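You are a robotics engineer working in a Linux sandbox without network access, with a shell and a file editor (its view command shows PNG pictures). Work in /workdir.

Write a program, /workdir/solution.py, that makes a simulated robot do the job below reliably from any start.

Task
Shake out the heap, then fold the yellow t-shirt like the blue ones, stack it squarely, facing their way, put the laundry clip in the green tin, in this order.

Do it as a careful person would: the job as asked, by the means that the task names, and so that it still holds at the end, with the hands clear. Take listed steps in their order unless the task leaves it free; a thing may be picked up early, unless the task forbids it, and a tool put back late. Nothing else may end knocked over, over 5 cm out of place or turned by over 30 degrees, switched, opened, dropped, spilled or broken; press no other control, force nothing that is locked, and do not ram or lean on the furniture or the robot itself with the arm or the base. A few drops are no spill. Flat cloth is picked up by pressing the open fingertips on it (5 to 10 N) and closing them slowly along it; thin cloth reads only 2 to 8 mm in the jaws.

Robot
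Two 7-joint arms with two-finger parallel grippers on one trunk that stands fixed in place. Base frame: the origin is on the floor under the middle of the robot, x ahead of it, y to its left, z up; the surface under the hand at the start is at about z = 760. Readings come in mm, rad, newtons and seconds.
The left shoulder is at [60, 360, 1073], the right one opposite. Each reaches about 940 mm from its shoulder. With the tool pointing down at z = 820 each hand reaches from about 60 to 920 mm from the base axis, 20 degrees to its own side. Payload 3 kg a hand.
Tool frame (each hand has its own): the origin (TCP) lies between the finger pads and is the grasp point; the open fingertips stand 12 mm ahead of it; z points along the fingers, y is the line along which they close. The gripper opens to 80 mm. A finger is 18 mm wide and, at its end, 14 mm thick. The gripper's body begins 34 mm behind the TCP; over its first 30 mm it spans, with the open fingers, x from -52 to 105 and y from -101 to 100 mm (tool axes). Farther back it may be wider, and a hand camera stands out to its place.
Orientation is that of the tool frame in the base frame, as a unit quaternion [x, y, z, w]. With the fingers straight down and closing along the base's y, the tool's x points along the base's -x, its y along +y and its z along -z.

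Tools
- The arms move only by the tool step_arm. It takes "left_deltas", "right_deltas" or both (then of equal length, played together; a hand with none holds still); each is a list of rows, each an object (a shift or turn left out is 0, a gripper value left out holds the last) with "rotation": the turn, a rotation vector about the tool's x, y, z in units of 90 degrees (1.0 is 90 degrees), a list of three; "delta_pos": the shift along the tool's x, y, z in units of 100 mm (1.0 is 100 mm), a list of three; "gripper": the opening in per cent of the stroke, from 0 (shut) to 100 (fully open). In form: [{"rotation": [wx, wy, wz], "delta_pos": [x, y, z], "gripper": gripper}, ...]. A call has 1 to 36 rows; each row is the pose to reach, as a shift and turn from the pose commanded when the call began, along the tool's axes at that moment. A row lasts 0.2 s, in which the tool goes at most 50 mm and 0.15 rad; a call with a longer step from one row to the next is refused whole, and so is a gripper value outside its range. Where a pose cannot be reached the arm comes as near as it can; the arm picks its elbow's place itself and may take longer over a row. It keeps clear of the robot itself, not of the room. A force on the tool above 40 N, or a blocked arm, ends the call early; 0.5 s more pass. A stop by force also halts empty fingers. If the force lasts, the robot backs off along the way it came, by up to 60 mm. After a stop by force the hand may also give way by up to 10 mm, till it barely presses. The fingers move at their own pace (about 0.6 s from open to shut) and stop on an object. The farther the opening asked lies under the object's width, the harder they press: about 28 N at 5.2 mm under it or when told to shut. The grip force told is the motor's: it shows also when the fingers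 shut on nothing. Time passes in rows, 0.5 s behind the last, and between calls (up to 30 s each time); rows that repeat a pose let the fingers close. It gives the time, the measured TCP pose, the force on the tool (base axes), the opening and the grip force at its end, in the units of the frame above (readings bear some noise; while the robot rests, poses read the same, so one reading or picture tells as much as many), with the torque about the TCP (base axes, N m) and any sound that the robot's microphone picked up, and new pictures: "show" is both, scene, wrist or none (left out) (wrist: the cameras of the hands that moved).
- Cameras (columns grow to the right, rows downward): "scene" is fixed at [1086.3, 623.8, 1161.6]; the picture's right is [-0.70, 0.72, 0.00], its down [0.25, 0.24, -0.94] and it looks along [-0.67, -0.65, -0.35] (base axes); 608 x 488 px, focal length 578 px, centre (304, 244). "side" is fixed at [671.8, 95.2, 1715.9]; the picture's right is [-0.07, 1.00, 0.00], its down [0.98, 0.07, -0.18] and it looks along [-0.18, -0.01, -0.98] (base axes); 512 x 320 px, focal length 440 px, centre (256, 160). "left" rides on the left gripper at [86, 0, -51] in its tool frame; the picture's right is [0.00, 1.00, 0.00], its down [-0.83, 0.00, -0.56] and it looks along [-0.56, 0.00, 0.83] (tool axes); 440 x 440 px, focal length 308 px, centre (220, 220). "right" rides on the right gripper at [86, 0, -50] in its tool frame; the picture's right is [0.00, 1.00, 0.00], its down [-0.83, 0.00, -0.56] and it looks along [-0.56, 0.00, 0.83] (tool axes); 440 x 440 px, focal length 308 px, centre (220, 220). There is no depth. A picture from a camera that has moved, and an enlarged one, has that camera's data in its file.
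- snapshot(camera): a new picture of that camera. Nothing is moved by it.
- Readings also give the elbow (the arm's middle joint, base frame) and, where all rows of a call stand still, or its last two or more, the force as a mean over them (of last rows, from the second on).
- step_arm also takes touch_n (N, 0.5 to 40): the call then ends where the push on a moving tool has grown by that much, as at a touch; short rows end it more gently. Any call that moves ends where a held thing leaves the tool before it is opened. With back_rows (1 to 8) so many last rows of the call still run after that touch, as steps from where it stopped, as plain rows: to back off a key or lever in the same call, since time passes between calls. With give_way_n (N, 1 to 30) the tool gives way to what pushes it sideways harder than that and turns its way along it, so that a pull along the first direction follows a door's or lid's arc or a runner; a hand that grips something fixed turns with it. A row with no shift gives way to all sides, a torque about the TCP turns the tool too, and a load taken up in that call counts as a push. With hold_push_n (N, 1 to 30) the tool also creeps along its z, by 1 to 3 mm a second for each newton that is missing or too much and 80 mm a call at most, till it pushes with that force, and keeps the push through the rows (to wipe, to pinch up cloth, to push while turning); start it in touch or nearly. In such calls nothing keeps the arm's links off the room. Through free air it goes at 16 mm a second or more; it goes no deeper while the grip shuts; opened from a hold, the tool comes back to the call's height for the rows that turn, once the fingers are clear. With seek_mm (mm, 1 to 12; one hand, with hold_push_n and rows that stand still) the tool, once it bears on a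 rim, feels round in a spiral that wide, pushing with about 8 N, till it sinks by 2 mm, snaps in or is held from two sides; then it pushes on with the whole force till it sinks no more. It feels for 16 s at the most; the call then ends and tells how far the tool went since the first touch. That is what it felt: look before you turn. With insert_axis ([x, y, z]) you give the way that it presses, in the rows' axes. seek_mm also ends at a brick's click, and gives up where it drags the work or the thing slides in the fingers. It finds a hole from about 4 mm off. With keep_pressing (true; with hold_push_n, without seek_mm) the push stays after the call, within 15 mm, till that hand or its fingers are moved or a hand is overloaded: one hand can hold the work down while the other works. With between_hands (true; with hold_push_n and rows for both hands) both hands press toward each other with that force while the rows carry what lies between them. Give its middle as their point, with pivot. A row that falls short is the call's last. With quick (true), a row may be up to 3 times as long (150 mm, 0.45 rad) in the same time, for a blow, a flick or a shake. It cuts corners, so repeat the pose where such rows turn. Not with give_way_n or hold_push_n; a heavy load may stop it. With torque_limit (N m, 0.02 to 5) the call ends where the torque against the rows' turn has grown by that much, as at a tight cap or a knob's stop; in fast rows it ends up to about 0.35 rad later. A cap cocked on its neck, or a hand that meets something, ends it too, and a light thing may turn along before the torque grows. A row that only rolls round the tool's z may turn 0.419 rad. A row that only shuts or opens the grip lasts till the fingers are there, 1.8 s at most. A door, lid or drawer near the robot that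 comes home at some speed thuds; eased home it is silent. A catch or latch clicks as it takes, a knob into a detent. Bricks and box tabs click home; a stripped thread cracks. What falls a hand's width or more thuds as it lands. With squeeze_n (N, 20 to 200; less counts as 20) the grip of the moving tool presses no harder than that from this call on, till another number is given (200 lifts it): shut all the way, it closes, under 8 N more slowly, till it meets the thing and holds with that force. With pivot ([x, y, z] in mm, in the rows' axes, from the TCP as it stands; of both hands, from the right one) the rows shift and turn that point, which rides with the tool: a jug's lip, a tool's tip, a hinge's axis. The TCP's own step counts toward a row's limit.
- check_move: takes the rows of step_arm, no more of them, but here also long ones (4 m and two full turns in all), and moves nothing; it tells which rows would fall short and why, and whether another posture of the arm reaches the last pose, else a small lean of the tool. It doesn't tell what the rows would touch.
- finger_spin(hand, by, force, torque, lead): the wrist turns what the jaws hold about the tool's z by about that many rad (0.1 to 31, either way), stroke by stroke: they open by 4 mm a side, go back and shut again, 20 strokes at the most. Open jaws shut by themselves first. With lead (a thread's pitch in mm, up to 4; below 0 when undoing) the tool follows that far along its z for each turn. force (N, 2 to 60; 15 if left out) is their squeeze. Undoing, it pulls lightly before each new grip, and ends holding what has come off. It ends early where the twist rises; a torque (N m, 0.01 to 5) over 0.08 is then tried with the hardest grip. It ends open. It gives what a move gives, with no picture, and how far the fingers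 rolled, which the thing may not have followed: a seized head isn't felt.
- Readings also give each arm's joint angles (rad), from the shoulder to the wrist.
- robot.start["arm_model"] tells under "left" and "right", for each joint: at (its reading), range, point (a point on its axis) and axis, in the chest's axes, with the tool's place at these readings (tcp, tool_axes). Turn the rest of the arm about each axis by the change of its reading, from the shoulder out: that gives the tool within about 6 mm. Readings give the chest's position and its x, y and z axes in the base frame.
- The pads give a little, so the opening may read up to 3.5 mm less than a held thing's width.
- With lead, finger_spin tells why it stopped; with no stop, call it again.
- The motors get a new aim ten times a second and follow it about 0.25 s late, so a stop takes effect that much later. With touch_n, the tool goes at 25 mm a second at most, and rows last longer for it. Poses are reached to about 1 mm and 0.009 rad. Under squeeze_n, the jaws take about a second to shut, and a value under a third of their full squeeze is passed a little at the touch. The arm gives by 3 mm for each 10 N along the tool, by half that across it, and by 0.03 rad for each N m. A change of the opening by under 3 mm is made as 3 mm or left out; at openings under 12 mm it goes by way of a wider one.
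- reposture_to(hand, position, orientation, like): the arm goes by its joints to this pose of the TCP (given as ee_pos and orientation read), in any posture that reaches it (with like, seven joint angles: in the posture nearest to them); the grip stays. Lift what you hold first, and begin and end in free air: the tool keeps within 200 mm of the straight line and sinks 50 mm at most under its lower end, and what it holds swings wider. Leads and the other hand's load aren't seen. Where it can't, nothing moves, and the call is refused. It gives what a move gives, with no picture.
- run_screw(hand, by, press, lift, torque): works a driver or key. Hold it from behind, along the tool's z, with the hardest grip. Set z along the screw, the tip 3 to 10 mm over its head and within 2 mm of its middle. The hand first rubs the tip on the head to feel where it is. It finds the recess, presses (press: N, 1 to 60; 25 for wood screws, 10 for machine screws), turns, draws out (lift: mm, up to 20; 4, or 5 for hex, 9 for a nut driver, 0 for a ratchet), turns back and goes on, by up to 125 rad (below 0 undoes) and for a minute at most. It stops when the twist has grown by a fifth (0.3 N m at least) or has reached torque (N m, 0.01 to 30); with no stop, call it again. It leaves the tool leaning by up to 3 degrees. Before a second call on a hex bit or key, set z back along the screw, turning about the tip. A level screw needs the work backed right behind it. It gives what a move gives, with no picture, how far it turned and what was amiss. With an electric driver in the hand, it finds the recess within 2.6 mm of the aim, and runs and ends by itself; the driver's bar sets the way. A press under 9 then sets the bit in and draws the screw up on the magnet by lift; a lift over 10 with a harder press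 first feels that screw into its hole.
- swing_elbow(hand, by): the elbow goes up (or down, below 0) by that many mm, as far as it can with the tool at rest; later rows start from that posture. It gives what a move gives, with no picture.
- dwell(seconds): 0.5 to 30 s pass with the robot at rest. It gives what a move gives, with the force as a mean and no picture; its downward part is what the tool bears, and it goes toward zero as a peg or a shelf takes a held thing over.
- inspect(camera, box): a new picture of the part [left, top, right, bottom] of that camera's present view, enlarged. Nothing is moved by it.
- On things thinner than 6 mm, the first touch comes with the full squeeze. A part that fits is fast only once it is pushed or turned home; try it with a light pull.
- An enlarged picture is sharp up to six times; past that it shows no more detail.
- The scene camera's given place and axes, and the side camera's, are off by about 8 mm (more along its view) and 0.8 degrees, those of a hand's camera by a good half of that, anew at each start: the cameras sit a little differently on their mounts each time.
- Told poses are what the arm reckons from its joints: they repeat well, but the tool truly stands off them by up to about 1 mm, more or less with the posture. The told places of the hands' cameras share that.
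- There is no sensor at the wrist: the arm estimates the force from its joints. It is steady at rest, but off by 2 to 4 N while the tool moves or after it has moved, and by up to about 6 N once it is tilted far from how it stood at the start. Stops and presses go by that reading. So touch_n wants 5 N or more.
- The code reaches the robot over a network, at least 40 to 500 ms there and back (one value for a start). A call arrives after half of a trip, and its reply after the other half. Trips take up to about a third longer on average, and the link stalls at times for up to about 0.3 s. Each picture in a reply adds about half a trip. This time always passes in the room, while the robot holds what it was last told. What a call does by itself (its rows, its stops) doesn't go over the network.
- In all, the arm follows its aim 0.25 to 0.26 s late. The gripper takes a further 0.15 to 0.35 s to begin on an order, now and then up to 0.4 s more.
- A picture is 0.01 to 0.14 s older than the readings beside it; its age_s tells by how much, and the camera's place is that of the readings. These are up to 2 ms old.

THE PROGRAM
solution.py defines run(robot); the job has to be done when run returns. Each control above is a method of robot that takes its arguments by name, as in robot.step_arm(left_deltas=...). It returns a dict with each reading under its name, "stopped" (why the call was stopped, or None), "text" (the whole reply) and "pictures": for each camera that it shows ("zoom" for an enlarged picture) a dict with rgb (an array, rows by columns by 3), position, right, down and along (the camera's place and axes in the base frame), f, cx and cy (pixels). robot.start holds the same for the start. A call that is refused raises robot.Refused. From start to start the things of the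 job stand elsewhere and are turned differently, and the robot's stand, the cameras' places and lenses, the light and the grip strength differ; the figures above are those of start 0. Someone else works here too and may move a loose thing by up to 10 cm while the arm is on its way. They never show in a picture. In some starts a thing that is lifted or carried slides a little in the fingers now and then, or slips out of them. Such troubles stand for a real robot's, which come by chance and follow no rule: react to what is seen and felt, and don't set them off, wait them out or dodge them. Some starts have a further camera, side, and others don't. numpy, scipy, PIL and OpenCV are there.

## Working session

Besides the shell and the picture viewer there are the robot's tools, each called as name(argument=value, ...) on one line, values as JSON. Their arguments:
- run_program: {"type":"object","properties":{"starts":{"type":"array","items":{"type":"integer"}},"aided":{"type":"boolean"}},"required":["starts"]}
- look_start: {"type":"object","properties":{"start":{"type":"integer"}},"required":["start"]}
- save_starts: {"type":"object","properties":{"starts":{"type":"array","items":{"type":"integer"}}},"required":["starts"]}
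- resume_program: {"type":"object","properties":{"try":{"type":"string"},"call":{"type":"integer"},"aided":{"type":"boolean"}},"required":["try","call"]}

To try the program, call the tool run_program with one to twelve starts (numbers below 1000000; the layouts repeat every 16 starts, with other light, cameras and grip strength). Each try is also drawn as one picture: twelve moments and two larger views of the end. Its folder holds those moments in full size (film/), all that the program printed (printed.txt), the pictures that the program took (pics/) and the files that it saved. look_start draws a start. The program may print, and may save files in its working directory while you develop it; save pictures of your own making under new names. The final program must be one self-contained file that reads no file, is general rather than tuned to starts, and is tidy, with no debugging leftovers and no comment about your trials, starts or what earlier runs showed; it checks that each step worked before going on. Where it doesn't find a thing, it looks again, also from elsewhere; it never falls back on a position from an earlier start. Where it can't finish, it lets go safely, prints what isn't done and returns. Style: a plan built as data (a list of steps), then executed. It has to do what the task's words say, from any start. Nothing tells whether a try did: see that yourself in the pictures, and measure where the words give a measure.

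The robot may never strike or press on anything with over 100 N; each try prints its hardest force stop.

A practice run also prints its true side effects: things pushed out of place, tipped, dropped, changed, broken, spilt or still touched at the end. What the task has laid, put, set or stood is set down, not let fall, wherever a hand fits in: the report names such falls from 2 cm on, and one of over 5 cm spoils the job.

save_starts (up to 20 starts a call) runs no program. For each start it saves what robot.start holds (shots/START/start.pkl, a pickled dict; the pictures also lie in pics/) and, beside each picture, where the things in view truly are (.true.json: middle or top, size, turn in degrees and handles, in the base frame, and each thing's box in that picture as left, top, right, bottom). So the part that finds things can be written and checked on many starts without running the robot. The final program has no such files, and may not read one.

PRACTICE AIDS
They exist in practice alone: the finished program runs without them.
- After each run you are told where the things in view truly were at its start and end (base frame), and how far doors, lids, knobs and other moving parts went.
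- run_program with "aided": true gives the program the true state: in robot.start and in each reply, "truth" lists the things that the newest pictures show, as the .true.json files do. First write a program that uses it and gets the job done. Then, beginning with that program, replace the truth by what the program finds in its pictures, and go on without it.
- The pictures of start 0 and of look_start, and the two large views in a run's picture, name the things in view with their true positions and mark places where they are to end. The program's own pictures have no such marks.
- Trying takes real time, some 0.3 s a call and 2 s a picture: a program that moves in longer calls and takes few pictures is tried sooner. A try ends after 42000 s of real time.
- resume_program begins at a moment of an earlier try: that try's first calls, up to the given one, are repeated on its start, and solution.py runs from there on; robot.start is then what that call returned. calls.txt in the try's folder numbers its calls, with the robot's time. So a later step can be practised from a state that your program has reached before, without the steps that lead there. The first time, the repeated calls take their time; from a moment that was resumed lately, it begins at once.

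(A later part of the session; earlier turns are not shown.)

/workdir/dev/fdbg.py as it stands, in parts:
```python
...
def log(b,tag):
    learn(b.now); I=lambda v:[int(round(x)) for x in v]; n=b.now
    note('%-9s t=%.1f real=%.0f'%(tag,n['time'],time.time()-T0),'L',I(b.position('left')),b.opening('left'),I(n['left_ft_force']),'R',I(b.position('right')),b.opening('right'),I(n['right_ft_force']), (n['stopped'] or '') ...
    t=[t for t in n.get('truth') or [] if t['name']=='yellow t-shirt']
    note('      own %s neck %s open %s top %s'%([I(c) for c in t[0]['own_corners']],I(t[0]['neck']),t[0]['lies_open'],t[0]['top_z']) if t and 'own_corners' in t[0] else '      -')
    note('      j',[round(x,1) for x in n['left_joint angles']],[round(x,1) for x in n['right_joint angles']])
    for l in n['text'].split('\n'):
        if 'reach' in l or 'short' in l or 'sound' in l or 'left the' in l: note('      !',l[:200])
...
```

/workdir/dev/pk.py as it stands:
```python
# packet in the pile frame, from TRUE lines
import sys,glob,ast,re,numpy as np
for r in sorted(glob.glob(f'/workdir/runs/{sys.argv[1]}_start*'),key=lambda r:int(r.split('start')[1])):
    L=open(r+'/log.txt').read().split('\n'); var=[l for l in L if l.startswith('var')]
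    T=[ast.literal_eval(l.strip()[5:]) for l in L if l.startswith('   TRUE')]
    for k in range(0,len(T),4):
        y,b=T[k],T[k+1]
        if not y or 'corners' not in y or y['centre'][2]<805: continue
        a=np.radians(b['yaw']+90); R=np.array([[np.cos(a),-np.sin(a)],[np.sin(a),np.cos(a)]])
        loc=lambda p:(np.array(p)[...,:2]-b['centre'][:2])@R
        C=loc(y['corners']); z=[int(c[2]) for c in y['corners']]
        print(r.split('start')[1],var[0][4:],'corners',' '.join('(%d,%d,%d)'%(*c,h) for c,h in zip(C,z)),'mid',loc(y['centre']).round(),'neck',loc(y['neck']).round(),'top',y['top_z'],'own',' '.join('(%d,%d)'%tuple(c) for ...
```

```bash
cd /workdir/dev && python3 pk.py 025; for s in 36 26 17 19 22 25 27 28 29 30 31 32; do echo -n "$s: "; grep -o 't=[0-9.]* real=[0-9]*' ../runs/025_start$s/log.txt | tail -1; cat ../runs/025_start$s/printed.txt | head -5; done; ls ../runs/025_start*/ | sort | uniq -c; cat lg.py; cat tl.py
```

```text
17 10287 corners (105,78,824) (-114,88,838) (-115,-80,834) (99,-93,824) mid [-14.   2.] neck [111.   4.] top 854.0 own (45,10) (66,-33) (40,33) (0,0)
17 10287 corners (103,80,825) (-116,90,832) (-116,-81,831) (99,-93,821) mid [-15.   2.] neck [109.   5.] top 845.0 own (44,10) (66,-33) (39,34) (0,0)
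17 10287 corners (105,80,825) (-115,90,832) (-116,-81,831) (100,-95,821) mid [-14.   2.] neck [110.   4.] top 845.0 own (44,9) (66,-34) (40,32) (1,0)
19 7804 corners (100,96,807) (-110,108,809) (-103,-83,827) (114,-88,836) mid [-6. -4.] neck [118. -11.] top 848.0 own (51,17) (71,-49) (35,11) (4,-25)
19 7804 corners (100,96,807) (-110,108,807) (-99,-96,823) (108,-103,827) mid [-6. -5.] neck [118. -11.] top 838.0 own (51,17) (71,-49) (35,11) (4,-25)
19 7804 corners (-110,107,807) (-98,-97,823) (109,-102,827) (100,97,806) mid [-6. -5.] neck [119. -10.] top 838.0 own (51,17) (72,-48) (36,11) (4,-24)
25 11496 corners (79,99,820) (-103,111,810) (-107,-79,835) (93,-94,834) mid [-10.  -4.] neck [105. -10.] top 854.0 own (53,14) (35,-67) (37,-9) (-2,-6)
25 11496 corners (79,100,817) (-102,111,808) (-103,-81,833) (94,-95,835) mid [-10.  -4.] neck [105. -10.] top 848.0 own (53,14) (37,-69) (37,-9) (-2,-6)
25 11496 corners (77,101,817) (-104,110,808) (-103,-83,833) (95,-94,835) mid [-10.  -4.] neck [105.  -9.] top 848.0 own (53,15) (37,-68) (36,-8) (-2,-5)
26 9534 corners (120,53,811) (-108,103,803) (-112,-83,843) (107,-89,833) mid [-12.  -5.] neck [113.  -2.] top 851.0 own (44,7) (66,-36) (40,-9) (-14,-17)
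26 9534 corners (104,68,815) (-113,97,808) (-111,-89,841) (107,-93,830) mid [-12.  -5.] neck [112.  -3.] top 845.0 own (44,6) (66,-36) (40,-9) (-14,-17)
26 9534 corners (103,68,814) (-114,96,808) (-110,-90,841) (107,-94,830) mid [-12.  -6.] neck [111.  -2.] top 845.0 own (43,5) (65,-37) (39,-9) (-15,-19)
27 9495 corners (104,69,814) (-108,104,819) (-108,-79,836) (103,-90,831) mid [-9. -2.] neck [108. -10.] top 847.0 own (56,19) (65,-44) (16,-7) (4,-12)
27 9495 corners (104,69,813) (-107,103,816) (-104,-88,834) (103,-92,829) mid [-9. -2.] neck [107. -11.] top 840.0 own (56,19) (65,-44) (16,-7) (4,-12)
27 9495 corners (104,69,813) (-108,102,815) (-105,-88,834) (102,-93,830) mid [-9. -2.] neck [108. -10.] top 840.0 own (55,19) (64,-44) (16,-7) (3,-12)
28 9111 corners (109,78,823) (-110,97,811) (-105,-80,843) (112,-96,819) mid [-4. -7.] neck [123.  -6.] top 852.0 own (50,14) (45,-28) (46,-18) (-3,-27)
28 9111 corners (108,77,823) (-117,89,807) (-95,-97,825) (111,-98,819) mid [-4. -7.] neck [122.  -7.] top 844.0 own (50,14) (46,-28) (46,-17) (-2,-27)
28 9111 corners (110,76,823) (-116,91,807) (-98,-95,825) (109,-99,819) mid [-5. -8.] neck [122.  -8.] top 844.0 own (49,13) (44,-29) (45,-18) (-3,-27)
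29 7731 corners (107,94,817) (-113,100,813) (-95,-88,831) (107,-98,827) mid [-4.  2.] neck [115.  -3.] top 839.0 own (54,22) (81,-39) (44,-12) (-1,-22)
29 7731 corners (107,94,817) (-113,101,812) (-95,-89,827) (108,-99,824) mid [-4.  2.] neck [115.  -3.] top 835.0 own (54,22) (81,-40) (44,-12) (-1,-23)
30 11405 corners (85,100,812) (-110,101,820) (-98,-88,829) (101,-94,838) mid [-8. -3.] neck [106. -15.] top 850.0 own (75,29) (59,-40) (23,8) (2,-14)
30 11405 corners (113,68,813) (-98,109,807) (-110,-85,843) (114,-88,836) mid [-8. -5.] neck [119. -11.] top 847.0 own (57,11) (55,-30) (30,5) (0,-16)
30 11405 corners (113,67,813) (-97,110,806) (-109,-86,839) (112,-91,833) mid [-8. -5.] neck [118. -12.] top 841.0 own (57,11) (55,-30) (30,4) (0,-16)
30 11405 corners (114,67,813) (-97,110,806) (-109,-86,839) (112,-91,833) mid [-8. -5.] neck [118. -12.] top 841.0 own (57,11) (55,-30) (30,4) (0,-16)
31 11052 corners (99,76,811) (-118,100,810) (-108,-82,831) (89,-92,823) mid [-13.  -2.] neck [111.   1.] top 850.0 own (46,16) (59,-28) (39,6) (-11,-15)
31 11052 corners (101,75,813) (-117,101,809) (-109,-85,825) (88,-94,823) mid [-13.  -2.] neck [111.   0.] top 847.0 own (46,16) (59,-28) (38,6) (-11,-15)
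31 11052 corners (102,74,813) (-120,96,817) (-109,-84,825) (87,-94,823) mid [-13.  -2.] neck [111.  -0.] top 847.0 own (46,16) (59,-28) (38,6) (-11,-16)
32 12436 corners (120,60,814) (-97,100,814) (-109,-81,839) (105,-93,831) mid [-5. -4.] neck [113.  -7.] top 847.0 own (62,5) (70,-33) (36,-9) (0,-22)
32 12436 corners (119,61,813) (-95,100,814) (-109,-83,834) (107,-102,819) mid [-5. -4.] neck [114.  -6.] top 841.0 own (62,5) (70,-33) (36,-9) (0,-22)
32 12436 corners (118,62,813) (-96,100,814) (-109,-83,835) (107,-103,818) mid [-5. -4.] neck [114.  -6.] top 841.0 own (62,5) (70,-34) (36,-10) (0,-22)
36 10323 corners (96,95,813) (-102,106,807) (-104,-81,840) (98,-89,834) mid [-6. -2.] neck [107. -12.] top 847.0 own (69,23) (66,-43) (33,0) (0,-15)
36 10323 corners (96,95,812) (-102,106,806) (-104,-83,837) (96,-93,832) mid [-7. -2.] neck [106. -14.] top 840.0 own (69,23) (66,-43) (33,0) (0,-15)
36 10323 corners (97,95,812) (-102,106,805) (-105,-83,837) (96,-93,832) mid [-7. -1.] neck [106. -13.] top 841.0 own (70,22) (66,-43) (34,0) (-1,-14)
36: t=342.8 real=5453
26: t=272.4 real=5111
17: t=364.8 real=7955
19: t=416.3 real=8618
22: t=561.9 real=12849
cut short
25: t=418.1 real=9720
27: t=561.3 real=11614
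cut short
28: t=561.6 real=12437
cut short
29: t=563.4 real=12123
cut short
30: t=468.4 real=9450
31: t=402.2 real=6849
32: t=275.1 real=4766
     11 
      1 ../runs/025_start17/:
      1 ../runs/025_start19/:
      1 ../runs/025_start22/:
      1 ../runs/025_start25/:
      1 ../runs/025_start26/:
      1 ../runs/025_start27/:
      1 ../runs/025_start28/:
      1 ../runs/025_start29/:
      1 ../runs/025_start30/:
      1 ../runs/025_start31/:
      1 ../runs/025_start32/:
      1 ../runs/025_start36/:
     12 calls.txt
     12 film.png
     12 log.txt
     12 printed.txt
     12 solution.py
# lg.py run start t0 t1 [own] : compact log
import sys,re
run,s,t0,t1=sys.argv[1],sys.argv[2],float(sys.argv[3]),float(sys.argv[4]); own='own' in sys.argv
t=0; last=''
for l in open(f'/workdir/runs/{run}_start{s}/log.txt'):
    m=re.search(r' t=([\d.]+)',l)
    if m: t=float(m.group(1))
    if not t0<=t<=t1: continue
    l=l.rstrip()
    if l.startswith('      own'):
        if not own or l==last: continue
        last=l
    if l.startswith('      j') and 'j' not in sys.argv[5:]: continue
    if l=='      -' or 'score' in l or 'TRUE' in l: continue
    l=re.sub(r'real=\d+ ','',l); l=re.sub(r'Place\(centre=array\(\[(.*?), +0\. *\]\), yaw=(-?\d+)\.?\d*\)',r'(\1 @\2)',l); l=l.replace(', ',',').replace('  ',' ')
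    print(l[:170])
import sys,re
run=sys.argv[1]
for s in sys.argv[2:]:
    print('==',s); out=[]
    for l in open(f'/workdir/runs/{run}_start{s}/log.txt'):
        m=re.match(r'\s+seen (tray|pile) \[ *([-\d.]+) +([-\d.]+) *\] ([-\d.]+) err \[ *([-\d.]+) +([-\d.]+) *\] ([-\d.]+)',l)
        if m: out.append('%s(%.0f,%.0f,%.0f|e %.0f,%.0f,%.0f)'%(m.group(1)[0].upper(),*map(float,m.groups()[1:]))); continue
        m=re.match(r'(hooked|slid|pushed|\.p\w+_tray FAIL)( FAIL)?\s+t=([\d.]+).*? L (\[.*?\]) \S+ (\[.*?\]).*?(row \d+|$)',l.rstrip())
        if m: out.append(' '.join(x.replace(' ','') for x in m.groups() if x)); continue
        if l.startswith('STEP') and ('pile' in l or 'shirt' in l): out.append('\n  #')
        if l.startswith('low'): out.append(l.strip())
    print(re.sub(r'(\n  # )+','\n  # ',' '.join(out)+' '))
```

View /workdir/runs/025_start22/film.png

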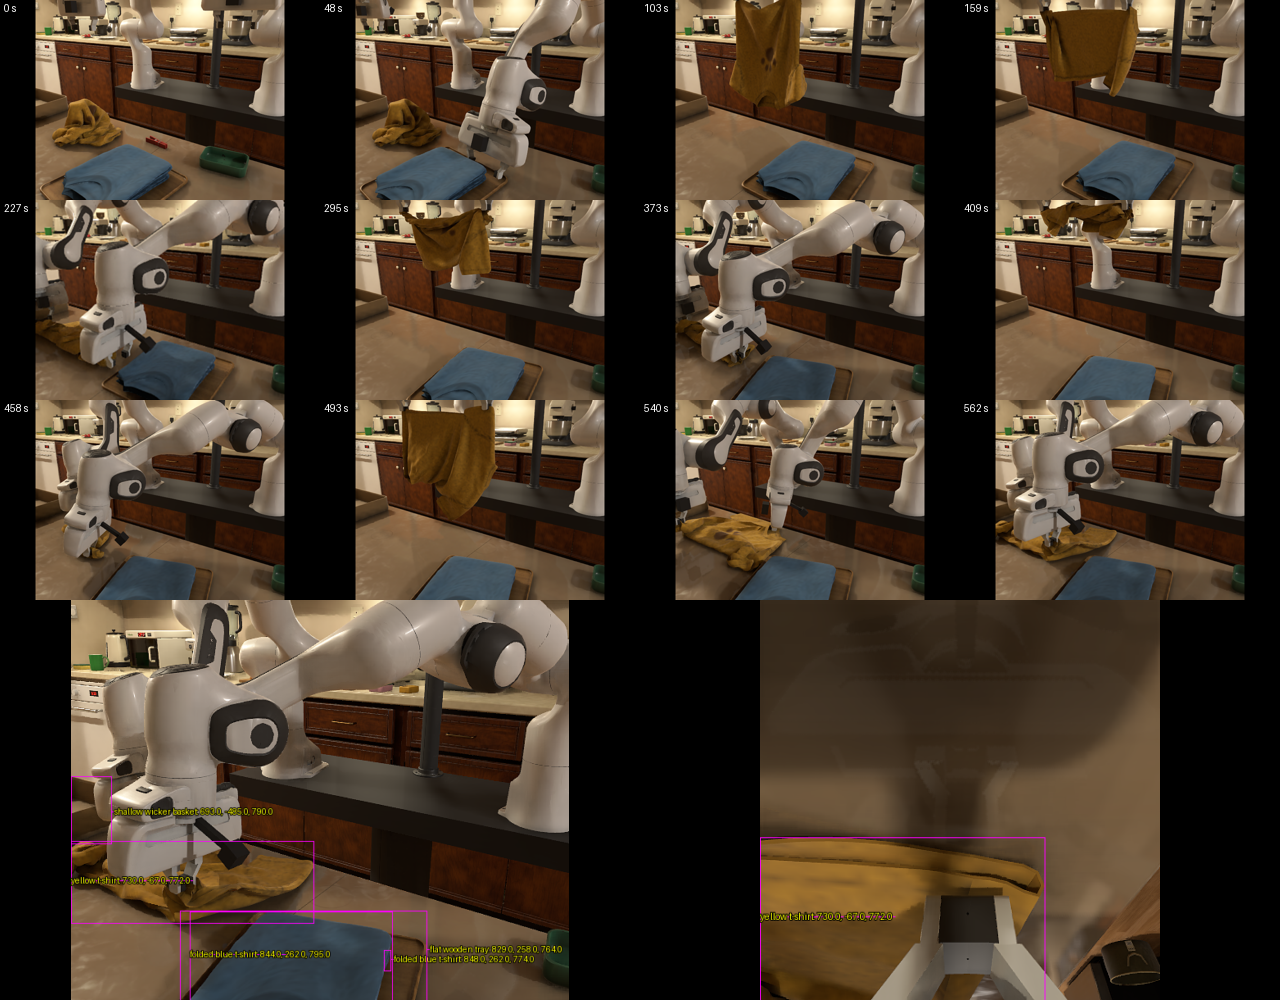

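```bash
cd /workdir/dev && python3 lg.py 025 22 100 345 own | grep -v '^\.take_pic\|^\.release\|^look\|^over \|^hang\|^widened\|^\.shake_and' | cut -c1-150 | head -150
```

```text
   own [[475,47,1190],[477,-211,1191],[506,-243,871],[489,63,886]] neck [538,-74,811] open 0.19 top 1206.0
shaken  t=103.4 L [499,38,1210] 3.3 [0,0,1] R [500,-220,1209] 2.0 [0,1,-1]
   own [[474,45,1189],[477,-210,1192],[493,-249,872],[498,72,886]] neck [516,-73,810] open 0.17 top 1210.0
TROUBLE injected
.check_hold t=105.0 L [500,38,1210] 30.4 [0,0,0] R [500,-221,1209] 2.0 [0,0,-2]
   own [[457,-241,910],[476,-212,1190],[615,-250,892],[485,-361,732]] neck [531,-358,799] open 0.19 top 1207.0
.check_hold t=106.2 L [501,38,1210] 0.0 [0,0,2] R [500,-221,1209] 2.0 [0,1,-2]
   own [[494,-210,905],[477,-211,1189],[544,-276,876],[545,-278,717]] neck [481,-351,790] open 0.15 top 1207.0
TROUBLE the left hand holds no cloth
.lay_down t=107.7 L [500,38,1211] 0.0 [1,0,-1] R [499,-220,1211] 2.0 [-1,1,-1]
   own [[488,-179,909],[476,-209,1190],[556,-225,877],[533,-176,711]] neck [531,-280,777] open 0.13 top 1208.0
.lay_down t=112.1 L [609,334,1200] 0.0 [0,0,2] R [785,-196,830] 2.0 [0,1,0]
   own [[642,2,792],[761,-188,819],[668,-70,761],[586,16,685]] neck [558,-81,762] open 0.31 top 828.0
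.lay_down t=113.8 L [611,334,1200] 45.2 [1,0,1] R [785,-197,910] 44.9 [0,0,0]
   own [[642,2,792],[750,-219,791],[668,-70,761],[587,16,685]] neck [558,-81,761] open 0.33 top 806.0
.recover t=114.8 L [610,334,1200] 45.2 [1,0,0] R [785,-196,910] 44.9 [0,0,-1]
STEP shake out the heap
pinch {'left': (586., -3. @-100),'right': ( 748.,-219. @90)} {'left': 10,'right': 10}
   own [[641,1,791],[749,-219,790],[668,-70,761],[587,16,685]] neck [558,-81,761] open 0.33 top 806.0
pinched  t=123.5 L [587,-3,776] 4.0 [-2,2,9] R [748,-218,777] 4.6 [0,-1,6]
   own [[627,1,785],[747,-210,780],[664,-64,761],[584,19,690]] neck [558,-81,761] open 0.32 top 800.0
   own [[579,-15,982],[519,-217,1167],[501,-191,872],[536,63,1011]] neck [483,24,930] open 0.17 top 1167.0
   own [[580,-43,1029],[519,-251,1171],[480,-186,907],[548,74,1015]] neck [491,28,935] open 0.19 top 1176.0
   own [[575,-43,1022],[519,-245,1172],[484,-187,899],[548,72,1016]] neck [491,34,934] open 0.18 top 1174.0
shaken  t=131.8 L [518,70,1174] 4.0 [-2,-3,0] R [519,-252,1174] 4.3 [0,2,1]
   own [[595,-33,1025],[518,-243,1176],[464,-184,904],[520,61,1016]] neck [455,31,940] open 0.21 top 1176.0
trail   t=134.4 L [762,71,898] 4.0 [0,-4,1] R [761,-252,897] 4.3 [0,1,0]
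   own [[777,-47,762],[760,-243,899],[591,-207,770],[728,73,761]] neck [602,34,762] open 0.45 top 899.0
   own [[776,-47,761],[799,-209,823],[591,-207,770],[728,73,761]] neck [606,38,762] open 0.51 top 823.0
.shake_out t=138.3 L [800,34,912] 44.6 [-1,0,0] R [800,-218,821] 4.3 [0,0,0]
   own [[776,-47,762],[799,-209,823],[591,-207,770],[728,73,761]] neck [606,38,762] open 0.52 top 823.0
   own [[776,-47,762],[798,-208,824],[591,-207,770],[728,73,761]] neck [606,38,762] open 0.53 top 824.0
hem (607.,-78. @-5) 291.1631844859511 False
STEP shake again left
pinch {'left': (614., -1. @-80)} {'left': 10}
   own [[776,-47,762],[799,-208,824],[591,-207,770],[728,73,761]] neck [607,39,762] open 0.53 top 824.0
pinched  t=150.4 L [616,-2,776] 3.6 [-1,1,7] R [800,-217,822] 4.3 [-1,-1,-1]
   own [[776,-47,762],[799,-208,824],[586,-206,770],[724,72,761]] neck [597,31,770] open 0.52 top 824.0
   own [[569,-217,903],[521,-224,1171],[483,-30,966],[569,73,895]] neck [519,87,1150] open 0.18 top 1171.0
   own [[550,-222,923],[519,-270,1172],[500,-49,1008],[572,82,900]] neck [515,131,1150] open 0.16 top 1172.0
   own [[548,-222,922],[519,-271,1172],[500,-49,1008],[569,82,899]] neck [516,131,1150] open 0.15 top 1172.0
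shaken  t=158.7 L [518,96,1173] 3.3 [-1,-2,0] R [519,-280,1172] 4.3 [0,1,0]
   own [[540,-228,918],[518,-271,1174],[505,-49,1006],[556,74,897]] neck [506,125,1150] open 0.13 top 1174.0
trail   t=161.3 L [762,98,898] 3.3 [-1,-2,2] R [762,-279,898] 4.3 [-1,2,-1]
   own [[651,-243,762],[761,-270,900],[719,-47,765],[609,101,766]] neck [757,135,879] open 0.39 top 900.0
   own [[651,-243,762],[797,-207,824],[719,-48,767],[612,103,766]] neck [796,72,820] open 0.47 top 824.0
.shake_out t=164.7 L [799,35,822] 3.3 [-1,0,1] R [799,-216,912] 44.6 [0,-1,-1]
   own [[651,-243,762],[794,-216,822],[719,-48,767],[612,103,766]] neck [796,72,820] open 0.47 top 823.0
   own [[651,-243,762],[794,-217,822],[719,-48,767],[612,103,765]] neck [795,71,820] open 0.47 top 823.0
hem (614.,-69. @3) 348.5742388645495 False
STEP shake again right
pinch {'right': ( 646.,-229. @50)} {'right': 10}
   own [[651,-243,762],[794,-217,822],[719,-48,767],[612,103,765]] neck [795,71,820] open 0.47 top 824.0
pinched  t=176.9 L [799,34,822] 3.3 [0,0,-2] R [648,-228,775] 4.0 [0,1,7]
   own [[643,-232,761],[787,-220,821],[720,-49,767],[612,102,766]] neck [795,71,820] open 0.45 top 824.0
   own [[519,-251,1151],[477,-208,905],[464,-91,1058],[474,-23,910]] neck [509,90,1147] open 0.19 top 1170.0
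   own [[519,-288,1158],[534,-195,913],[483,-94,1115],[532,-35,937]] neck [507,124,1149] open 0.23 top 1178.0
   own [[520,-288,1157],[526,-195,912],[484,-94,1114],[532,-35,934]] neck [508,124,1146] open 0.22 top 1176.0
shaken  t=184.8 L [519,97,1170] 3.3 [1,1,-1] R [520,-279,1170] 4.0 [0,1,0]
   own [[520,-287,1157],[548,-212,904],[485,-95,1108],[529,-30,930]] neck [507,123,1147] open 0.22 top 1176.0
trail   t=188.1 L [760,97,900] 3.3 [-2,1,-1] R [759,-280,900] 4.0 [-1,0,0]
   own [[759,-288,886],[605,-191,762],[731,-96,841],[649,-34,764]] neck [747,125,879] open 0.33 top 905.0
   own [[800,-224,809],[606,-192,762],[749,-92,800],[651,-34,764]] neck [796,73,815] open 0.36 top 828.0
.shake_out t=192.9 L [801,34,822] 3.3 [0,2,-1] R [800,-216,911] 44.9 [-2,0,-1]
   own [[817,-228,764],[606,-192,762],[749,-92,800],[650,-34,764]] neck [796,73,815] open 0.37 top 820.0
   own [[817,-228,764],[606,-192,762],[749,-92,800],[650,-34,764]] neck [796,72,815] open 0.37 top 819.0
hem (648.,-66. @-29) 259.7306296916095 True
STEP shake again right
pinch {'right': ( 618.,-179. @80)} {'right': 10}
   own [[817,-228,764],[606,-191,762],[749,-92,800],[650,-34,764]] neck [796,73,815] open 0.37 top 819.0
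pinched  t=200.4 L [801,34,822] 3.3 [0,3,0] R [619,-179,776] 3.6 [0,-1,7]
   own [[799,-233,764],[616,-192,761],[743,-93,800],[648,-33,763]] neck [796,73,814] open 0.36 top 819.0
   own [[539,-263,907],[519,-245,1155],[564,-50,994],[455,-129,1072]] neck [504,80,1157] open 0.21 top 1167.0
   own [[559,-229,923],[517,-294,1158],[546,-42,1033],[487,-134,1096]] neck [501,120,1153] open 0.2 top 1171.0
   own [[561,-228,923],[519,-294,1157],[548,-41,1034],[487,-134,1096]] neck [502,121,1154] open 0.21 top 1170.0
shaken  t=210.6 L [518,97,1172] 3.3 [1,-1,-1] R [519,-280,1171] 3.6 [0,0,0]
   own [[548,-238,923],[518,-294,1158],[524,31,991],[478,-123,1084]] neck [502,120,1150] open 0.19 top 1171.0
trail   t=213.8 L [761,99,900] 3.3 [1,0,-2] R [760,-280,899] 3.6 [-1,1,-1]
   own [[641,-207,762],[758,-293,887],[730,36,761],[724,-122,811]] neck [745,121,878] open 0.25 top 900.0
   own [[643,-207,762],[799,-230,809],[733,31,761],[727,-119,770]] neck [798,67,800] open 0.29 top 822.0
.shake_out t=217.8 L [800,34,912] 45.2 [0,1,0] R [800,-216,822] 3.6 [0,0,-1]
   own [[643,-207,762],[799,-230,809],[732,30,761],[727,-119,770]] neck [807,99,768] open 0.3 top 822.0
hem (696.,-56. @-26) 288.00694436072195 False
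STEP shake again left
pinch {'left': ( 740.,-113. @-90)} {'left': 10}
   own [[643,-207,762],[799,-231,809],[732,30,761],[727,-119,770]] neck [807,99,768] open 0.3 top 822.0
   ! left hand out of reach,approached as far as the arm can: row 3 (row 3: the arm would meet the other arm; short by 46.0 mm and 0.035 rad)
TROUBLE a hand did not get where it was sent
.recover t=222.8 L [726,-55,958] 39.9 [-3,-1,-2] R [800,-215,909] 29.7 [0,0,-1]
   own [[643,-207,762],[795,-233,797],[732,30,761],[727,-119,770]] neck [807,99,768] open 0.31 top 822.0
STEP shake out the heap
pinch {'left': (798.3,132.3 @-90),'right': ( 762.3,-259.7 @80)} {'left': 1,'right': 10}
   own [[643,-207,762],[796,-233,797],[732,30,761],[727,-119,770]] neck [807,99,768] open 0.31 top 821.0
pinched  t=231.3 L [799,132,781] 0.0 [1,0,6] R [763,-263,785] 0.0 [-1,-2,6]
   own [[642,-207,762],[809,-237,776],[732,30,761],[727,-119,771]] neck [807,99,768] open 0.3 top 814.0
TROUBLE again ['left','right']
.pinch  t=232.9 L [797,133,798] 45.9 [-1,-1,0] R [761,-263,798] 46.2 [-1,0,0]
   own [[642,-207,762],[812,-236,773],[732,30,761],[727,-119,770]] neck [807,99,768] open 0.31 top 814.0
pinched  t=237.1 L [799,132,781] 0.0 [2,1,8] R [762,-263,784] 2.6 [-5,-4,9]
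   own [[642,-207,762],[800,-246,774],[732,30,761],[727,-118,771]] neck [807,99,768] open 0.3 top 814.0
TROUBLE again ['left']
.pinch  t=238.7 L [797,133,799] 51.8 [-1,0,0] R [763,-263,784] 2.6 [-4,-4,8]
   own [[642,-207,762],[801,-245,774],[732,30,761],[727,-118,771]] neck [807,99,768] open 0.3 top 814.0
pinched  t=242.8 L [800,132,781] 0.0 [2,1,8] R [763,-263,784] 2.6 [-5,-4,8]
TROUBLE again ['left']
.pinch  t=244.4 L [797,133,798] 58.4 [0,0,1] R [763,-263,784] 2.6 [-4,-4,9]
TROUBLE the fingers get no cloth
.recover t=246.4 L [799,133,910] 58.4 [0,1,-1] R [762,-261,906] 29.7 [0,0,0]
   own [[642,-207,762],[804,-244,773],[732,30,761],[727,-118,771]] neck [807,99,768] open 0.3 top 814.0
STEP shake out the heap
pinch {'left': (785.3, 73.7 @-70),'right': ( 757.3,-258.3 @80)} {'left': 1,'right': 10}
   own [[642,-207,762],[804,-244,773],[732,30,761],[727,-118,771]] neck [808,97,770] open 0.3 top 812.0
pinched  t=259.7 L [787,73,776] 4.3 [0,0,7] R [757,-261,785] 3.0 [0,-3,6]
   own [[642,-207,762],[792,-248,777],[733,30,761],[727,-118,771]] neck [798,96,764] open 0.29 top 815.0
   own [[504,-246,938],[539,-230,1130],[511,50,998],[452,-105,1039]] neck [514,99,1123] open 0.19 top 1165.0
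   own [[585,-245,971],[535,-248,1141],[542,34,1000],[475,-104,1058]] neck [515,116,1131] open 0.21 top 1172.0
   own [[578,-243,964],[537,-247,1138],[536,35,997],[473,-103,1056]] neck [516,117,1129] open 0.21 top 1170.0
shaken  t=267.4 L [519,99,1172] 3.6 [2,-1,-1] R [521,-280,1170] 3.0 [-1,0,-1]
   own [[555,-227,951],[539,-233,1115],[514,43,981],[469,-74,1018]] neck [514,118,1134] open 0.18 top 1172.0
trail   t=270.7 L [761,95,900] 3.6 [-1,-2,-1] R [760,-280,901] 3.0 [-1,0,1]
   own [[658,-202,762],[783,-234,847],[714,40,761],[698,-67,761]] neck [756,115,862] open 0.24 top 899.0
   own [[659,-202,762],[815,-208,779],[715,40,764],[695,-68,761]] neck [800,54,783] open 0.26 top 836.0
.shake_out t=274.5 L [800,34,821] 3.6 [0,0,0] R [800,-217,912] 45.2 [0,0,-1]
   own [[659,-202,762],[816,-208,778],[715,40,764],[695,-68,761]] neck [800,54,783] open 0.27 top 836.0
hem (712.,-55. @-20) 323.9753077010654 False
STEP shake again right
pinch {'right': ( 688.,-205. @90)} {'right': 10}
pinched  t=286.6 L [800,35,822] 3.6 [0,0,-1] R [690,-204,776] 4.0 [1,0,7]
   own [[675,-206,761],[804,-212,776],[716,40,764],[695,-68,761]] neck [800,54,782] open 0.26 top 836.0
   own [[503,-230,1149],[541,-204,1004],[497,18,980],[466,-126,1035]] neck [515,62,1128] open 0.16 top 1167.0
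   own [[505,-287,1154],[576,-165,1058],[512,-1,997],[471,-114,1088]] neck [516,113,1134] open 0.21 top 1175.0
   own [[505,-287,1153],[577,-164,1059],[514,-1,996],[468,-113,1088]] neck [516,114,1133] open 0.21 top 1174.0
shaken  t=295.3 L [520,96,1172] 3.6 [-1,1,0] R [520,-279,1170] 4.0 [-1,1,-1]
   own [[507,-291,1155],[485,-230,937],[515,113,978],[501,-55,986]] neck [512,115,1133] open 0.18 top 1170.0
trail   t=298.0 L [760,96,899] 3.6 [2,-1,-2] R [760,-280,899] 4.0 [0,0,-1]
   own [[747,-291,884],[610,-217,764],[693,135,771],[692,-54,765]] neck [752,114,860] open 0.34 top 897.0
   own [[787,-227,807],[611,-217,763],[724,136,774],[692,-54,769]] neck [802,54,786] open 0.37 top 827.0
.shake_out t=302.1 L [800,34,822] 3.6 [-2,1,0] R [800,-216,912] 45.2 [-1,0,-1]
   own [[833,-255,767],[611,-217,763],[724,136,774],[692,-54,769]] neck [802,54,786] open 0.39 top 827.0
   own [[832,-255,766],[611,-217,763],[724,136,774],[692,-54,769]] neck [802,54,787] open 0.39 top 827.0
hem (656.,-39. @-15) 368.7166934110795 True
STEP shake again right
pinch {'right': ( 640.,-213. @90)} {'right': 10}
   own [[832,-255,767],[610,-217,761],[724,136,774],[692,-54,769]] neck [802,54,787] open 0.39 top 827.0
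pinched  t=314.1 L [801,34,822] 3.6 [1,1,1] R [642,-212,776] 4.0 [1,0,6]
   own [[830,-262,762],[630,-215,761],[724,136,774],[691,-55,769]] neck [802,54,787] open 0.38 top 828.0
   own [[515,-227,888],[508,-244,1145],[484,58,983],[461,-103,1097]] neck [508,72,1130] open 0.18 top 1168.0
   own [[552,-211,912],[510,-285,1150],[521,34,981],[496,-125,1103]] neck [507,108,1136] open 0.17 top 1173.0
   own [[554,-211,911],[510,-285,1149],[523,34,979],[498,-125,1102]] neck [508,108,1134] open 0.17 top 1172.0
shaken  t=322.2 L [520,96,1171] 3.6 [0,1,-1] R [520,-279,1170] 4.0 [0,0,-1]
```

View /workdir/runs/025_start28/film.png

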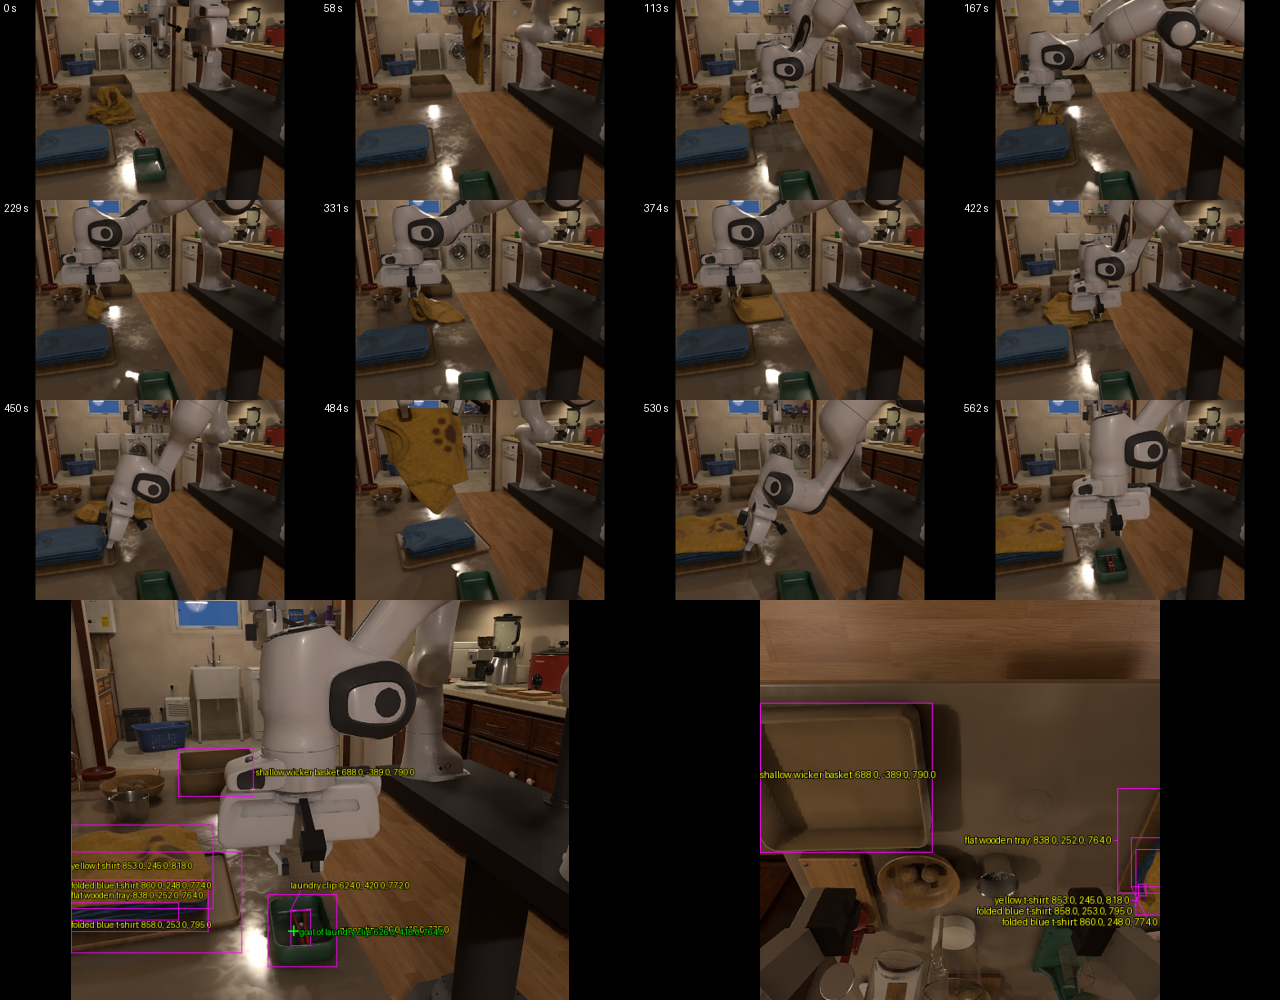

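```bash
cd /workdir/dev && cat > t27.py <<'E'
import sys,re,ast,numpy as np
run=sys.argv[1]
for s in sys.argv[2:]:
    print('==',s); L=open(f'/workdir/runs/{run}_start{s}/log.txt').read().split('\n'); step=''; out=''
    for i,l in enumerate(L):
        if l.startswith('STEP') and 'again' not in l:
            step=l
            if 'shake' in l or 'spread' in l: print(out); out=''; print('  ',l)
        if l.startswith('TROUBLE') and 'again' not in l: out+=' !'+l[8:50]
        if 'shake out' not in step: continue
        m=re.match(r'(shaken|trail)\s+t=([\d.]+).*L (\[.*?\]) (\S+) .* R (\[.*?\]) (\S+)',l)
        if m:
            o=re.match(r'\s+own (\[\[.*\]\]) neck (\[.*?\]) open (\S+)',L[i+1])
            if not o: continue
            P=np.array(ast.literal_eval(o.group(1))+[ast.literal_eval(o.group(2))]); N=['H1','H2','S1','S2','N']
            l_,r_=np.array(ast.literal_eval(m.group(3))),np.array(ast.literal_eval(m.group(5)))
            if m.group(1)=='shaken':
                if out: print(out)
                def near(h):
                    d=np.linalg.norm(P-h,axis=1); k=np.argsort(d); return ' '.join('%s:%d'%(N[j],d[j]) for j in k[:2] if d[j]<130 or j==k[0])
                out='  t=%3.0f span %3d L(%s|%s) R(%s|%s)'%(float(m.group(2)),l_[1]-r_[1],near(l_),m.group(4),near(r_),m.group(6))
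            else:
                mid=(l_[1]+r_[1])/2; k=np.argsort(P[:,0])
                out+=' open %s near: '%o.group(3)+' '.join('%s(%d,%d)'%(N[j],P[j,0],P[j,1]-mid) for j in k[:3] if P[j,0]<720)
        if l.startswith('hem'): out+=' hem %.0f%s'%(float(l.split()[-2]),l.split()[-1][0])
        if l.startswith('STEP shake again'): out+=' ->'+l.split()[-1][0]
    print(out)
E
python3 t27.py 025 17 19 22 25 27 28 29 30 31 | grep -v '^$'
```

```text
== 17
   STEP shake out the heap
 !injected !the left hand holds no cloth
   STEP shake out the heap
  t= 84 span 376 L(H1:26|5.1) R(S1:79|7.4) open 0.37 near: S2(590,82) N(675,-165) hem 330F ->l
  t=112 span 378 L(S2:27|4.7) R(S1:83|7.4) open 0.37 near: H1(582,65) H2(650,-187) N(711,-46) hem 284T
   STEP spread the shirt face up
 !the shirt lies too near the basket
   STEP shake out the heap
  t=145 span 377 L(S2:41|3.9) R(H2:109|3.5) open 0.34 near: S1(562,-33) H2(691,-234) H1(692,-73) hem 211T ->r
  t=174 span 377 L(S2:41|3.9) R(S1:25|3.9) open 0.46 near: H2(536,-78) H1(648,219) hem 306T
   STEP spread the shirt face up
== 19
   STEP shake out the heap
  t= 56 span 377 L(S1:35|5.3) R(S2:43|5.0) !injected !the right hand holds no cloth
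   STEP shake out the heap
  t= 90 span 377 L(S1:24|4.8) R(S2:79|4.8) open 0.2 near: H2(673,57) hem 358F ->r
  t=119 span 322 L(S1:24|4.8) R(H2:107|4.1) open 0.37 near: S2(524,73) H1(671,-202) hem 196F ->l
  t=143 span 376 L(S2:57|3.6) R(H2:86|4.3) open 0.38 near: S1(557,-44) N(690,170) hem 226T ->r
  t=171 span 377 L(S2:51|3.6) R(S1:36|4.1) open 0.48 near: H2(557,-107) H1(603,210) hem 311T
   STEP spread the shirt face up
== 22
   STEP shake out the heap
  t= 79 span 376 L(S2:49|4.6) R(S1:22|4.0) open 0.46 near: H2(576,-105) H1(596,213) hem 321T
   STEP spread the shirt face up
 !injected !the left hand holds no cloth
   STEP shake out the heap
  t=132 span 322 L(S2:158|4.0) R(H2:9|4.3) open 0.45 near: S1(591,-116) N(602,124) hem 291F ->l
  t=159 span 376 L(N:38|3.3) R(H2:9|4.3) open 0.39 near: S2(609,191) H1(651,-152) S1(719,43) hem 349F ->r
  t=185 span 376 L(N:36|3.3) R(H1:15|4.0) open 0.33 near: H2(605,-99) S2(649,57) hem 260T ->r
  t=211 span 377 L(N:35|3.3) R(H2:19|3.6) open 0.25 near: H1(641,-116) hem 288F ->l !a hand did not get where it was sent
   STEP shake out the heap
 !the fingers get no cloth
   STEP shake out the heap
  t=267 span 379 L(N:42|3.6) R(H2:74|3.0) open 0.24 near: H1(658,-109) S2(698,25) S1(714,132) hem 324F ->r
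  t=295 span 375 L(N:44|3.6) R(H1:23|4.0) open 0.34 near: H2(610,-125) S2(692,38) S1(693,227) hem 369T ->r
  t=322 span 375 L(N:46|3.6) R(H2:24|4.0) open 0.28 near: H1(623,-97) S1(707,124) hem 242F ->l !a hand did not get where it was sent
   STEP shake out the heap
 !the fingers get no cloth
   STEP shake out the heap
  t=381 span 377 L(N:21 S1:100|5.3) R(H2:25|2.0) open 0.2 near: H1(679,-86) hem 270F ->r
  t=409 span 377 L(N:21 S1:96|5.3) R(H1:22 H2:85|3.3) open 0.18 near:  hem 351F ->l
  t=436 span 324 L(S2:83|4.0) R(S2:344|0.0) !the right hand holds no cloth
   STEP shake out the heap
  t=467 span 378 L(S2:66 N:110|7.6) R(H2:70|2.6) open 0.31 near: S1(596,32) hem 354F ->l
  t=493 span 375 L(S1:27|3.3) R(H2:26|2.6) open 0.63 near: S2(543,19) H1(564,-198) N(595,196) hem 392T ->r
  t=519 span 378 L(S1:27|3.3) R(H1:26|3.6) open 0.52 near: S2(546,-96) N(608,141) H2(635,-58) hem 320F ->l
  t=548 span 377 L(N:58|3.0) R(H1:26|3.6) open 0.49 near: S1(561,176) H2(621,-164) S2(691,82) hem 346F ->r
== 25
   STEP shake out the heap
  t= 87 span 378 L(S1:34|4.2) R(S2:31|6.6) open 0.32 near: H1(640,-170) H2(642,143) hem 308T
   STEP spread the shirt face up
 !injected !the right hand holds no cloth
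   STEP shake out the heap
  t=151 span 376 L(H2:21|4.4) R(S2:100|4.1) open 0.3 near: S1(610,93) H1(654,11) N(703,-146) hem 324F ->l
  t=184 span 377 L(S1:28|3.7) R(S2:99|4.1) open 0.48 near: H2(550,105) H1(565,-201) hem 312T
   STEP spread the shirt face up
== 27
   STEP shake out the heap
  t= 68 span 375 L(S1:28|4.0) R(S2:54|6.5) open 0.33 near: H2(654,127) H1(664,-182) hem 312T
   STEP spread the shirt face up
 !injected !the right hand holds no cloth
   STEP shake out the heap
  t=164 span 375 L(S1:134|5.3) R(S2:33|4.7) open 0.27 near: H1(650,-56) H2(705,192) hem 280T
   STEP spread the shirt face up
 !the shirt does not hang by its hem
   STEP shake out the heap
  t=230 span 282 L(S1:25|7.8) R(S2:55|6.2) open 0.17 near:  hem 372F ->r
  t=260 span 293 L(S1:25|7.4) R(S2:153|3.1) open 0.24 near: H1(653,-120) hem 297T
   STEP spread the shirt face up
 !the shirt does not hang by its hem
   STEP shake out the heap
 !the heap is too small for both hands
   STEP shake out the heap
  t=343 span 378 L(S1:41|5.0) R(S2:38|3.7) open 0.35 near: H1(597,-58) H2(673,244) hem 314T
   STEP spread the shirt face up
 !the clip is not in the fingers
== 28
   STEP shake out the heap
  t= 61 span 377 L(S2:32|6.6) R(S1:33|4.6) open 0.43 near: H1(602,172) H2(610,-146) hem 304T
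   STEP spread the shirt face up
 !injected !the left hand holds no cloth
   STEP shake out the heap
  t=151 span 295 L(S2:89 H1:125|4.6) R(S1:102|5.3) open 0.16 near:  hem 335F ->r
  t=175 span 307 L(S2:87 H1:128|4.6) R(H2:38|4.4) open 0.37 near: S1(606,-125) N(674,124) H1(717,100) hem 223T ->r
  t=202 span 377 L(S2:90 H1:121|4.6) R(S1:27|3.5) open 0.2 near:  hem 333F ->r
  t=227 span 296 L(S2:95 H1:122|4.6) R(S1:79|5.3) open 0.18 near: H2(716,-72) hem 354F ->r
  t=250 span 245 L(S2:101 H1:114|4.6) R(N:51 H2:88|4.0) open 0.18 near: S1(696,-138) hem 355F ->r
  t=277 span 376 L(S2:97 H1:121|4.6) R(S1:16|3.7) open 0.2 near: H2(692,-10) hem 384F ->l
  t=302 span 239 L(N:23 H2:64|4.2) R(S1:16|3.7) open 0.27 near: H1(556,122) S2(631,215) hem 62T ->l
  t=329 span 377 L(H1:50|3.5) R(S1:15|3.7) open 0.4 near: S2(576,148) H2(639,47) N(659,-98) hem 315F ->l !the hem does not come to lie flat
   STEP shake out the heap
  t=372 span 376 L(S2:36|4.2) R(S1:72|4.2) open 0.48 near: H1(579,134) H2(584,-175) hem 312T
   STEP spread the shirt face up
== 29
   STEP shake out the heap
  t= 58 span 377 L(S1:26|4.0) R(S2:24|4.3) open 0.43 near: H2(600,132) H1(601,-178) hem 288T
   STEP spread the shirt face up
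 !injected !the left hand holds no cloth
   STEP shake out the heap
  t=236 span 226 L(H1:31 S2:59|8.6) R(S1:132|7.9) open 0.16 near:  hem 251T ->l !the left hand holds no cloth
   STEP shake out the heap
  t=297 span 254 L(H1:39 N:48|7.3) R(S1:123|6.9) open 0.12 near:  hem 326F ->l
  t=325 span 298 L(S2:67|2.6) R(S1:118 H2:125|6.9) open 0.22 near: H1(645,-32) hem 257F ->r
  t=352 span 312 L(S2:69|2.6) R(H1:41|3.6) open 0.57 near: S1(563,65) H2(568,-191) N(612,198) hem 346T ->r
  t=378 span 376 L(S2:62|2.6) R(H2:49|3.6) open 0.48 near: S1(546,-133) N(627,108) H1(694,-30) hem 320F ->r
  t=404 span 378 L(S2:63|2.6) R(S1:36|4.3) open 0.54 near: H2(543,-121) H1(571,195) N(700,9) hem 310T
   STEP spread the shirt face up
== 30
   STEP shake out the heap
  t= 58 span 374 L(S1:35|4.3) R(S2:26|6.8) open 0.34 near: H1(623,-159) H2(645,153) hem 297T
   STEP spread the shirt face up
 !injected
   STEP shake out the heap
  t=264 span 355 L(S2:81|3.8) R(S1:61|3.4) open 0.43 near: H1(595,155) H2(605,-160) hem 302T
   STEP spread the shirt face up
== 31
   STEP shake out the heap
  t= 86 span 376 L(S2:110|3.2) R(S1:33|5.2) open 0.44 near: H1(597,178) H2(602,-139) hem 318T
   STEP spread the shirt face up
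 !injected !the left hand holds no cloth
   STEP shake out the heap
  t=146 span 378 L(S2:16|3.4) R(S1:81|4.3) open 0.44 near: H2(566,-153) H1(606,152) hem 315T
   STEP spread the shirt face up
```

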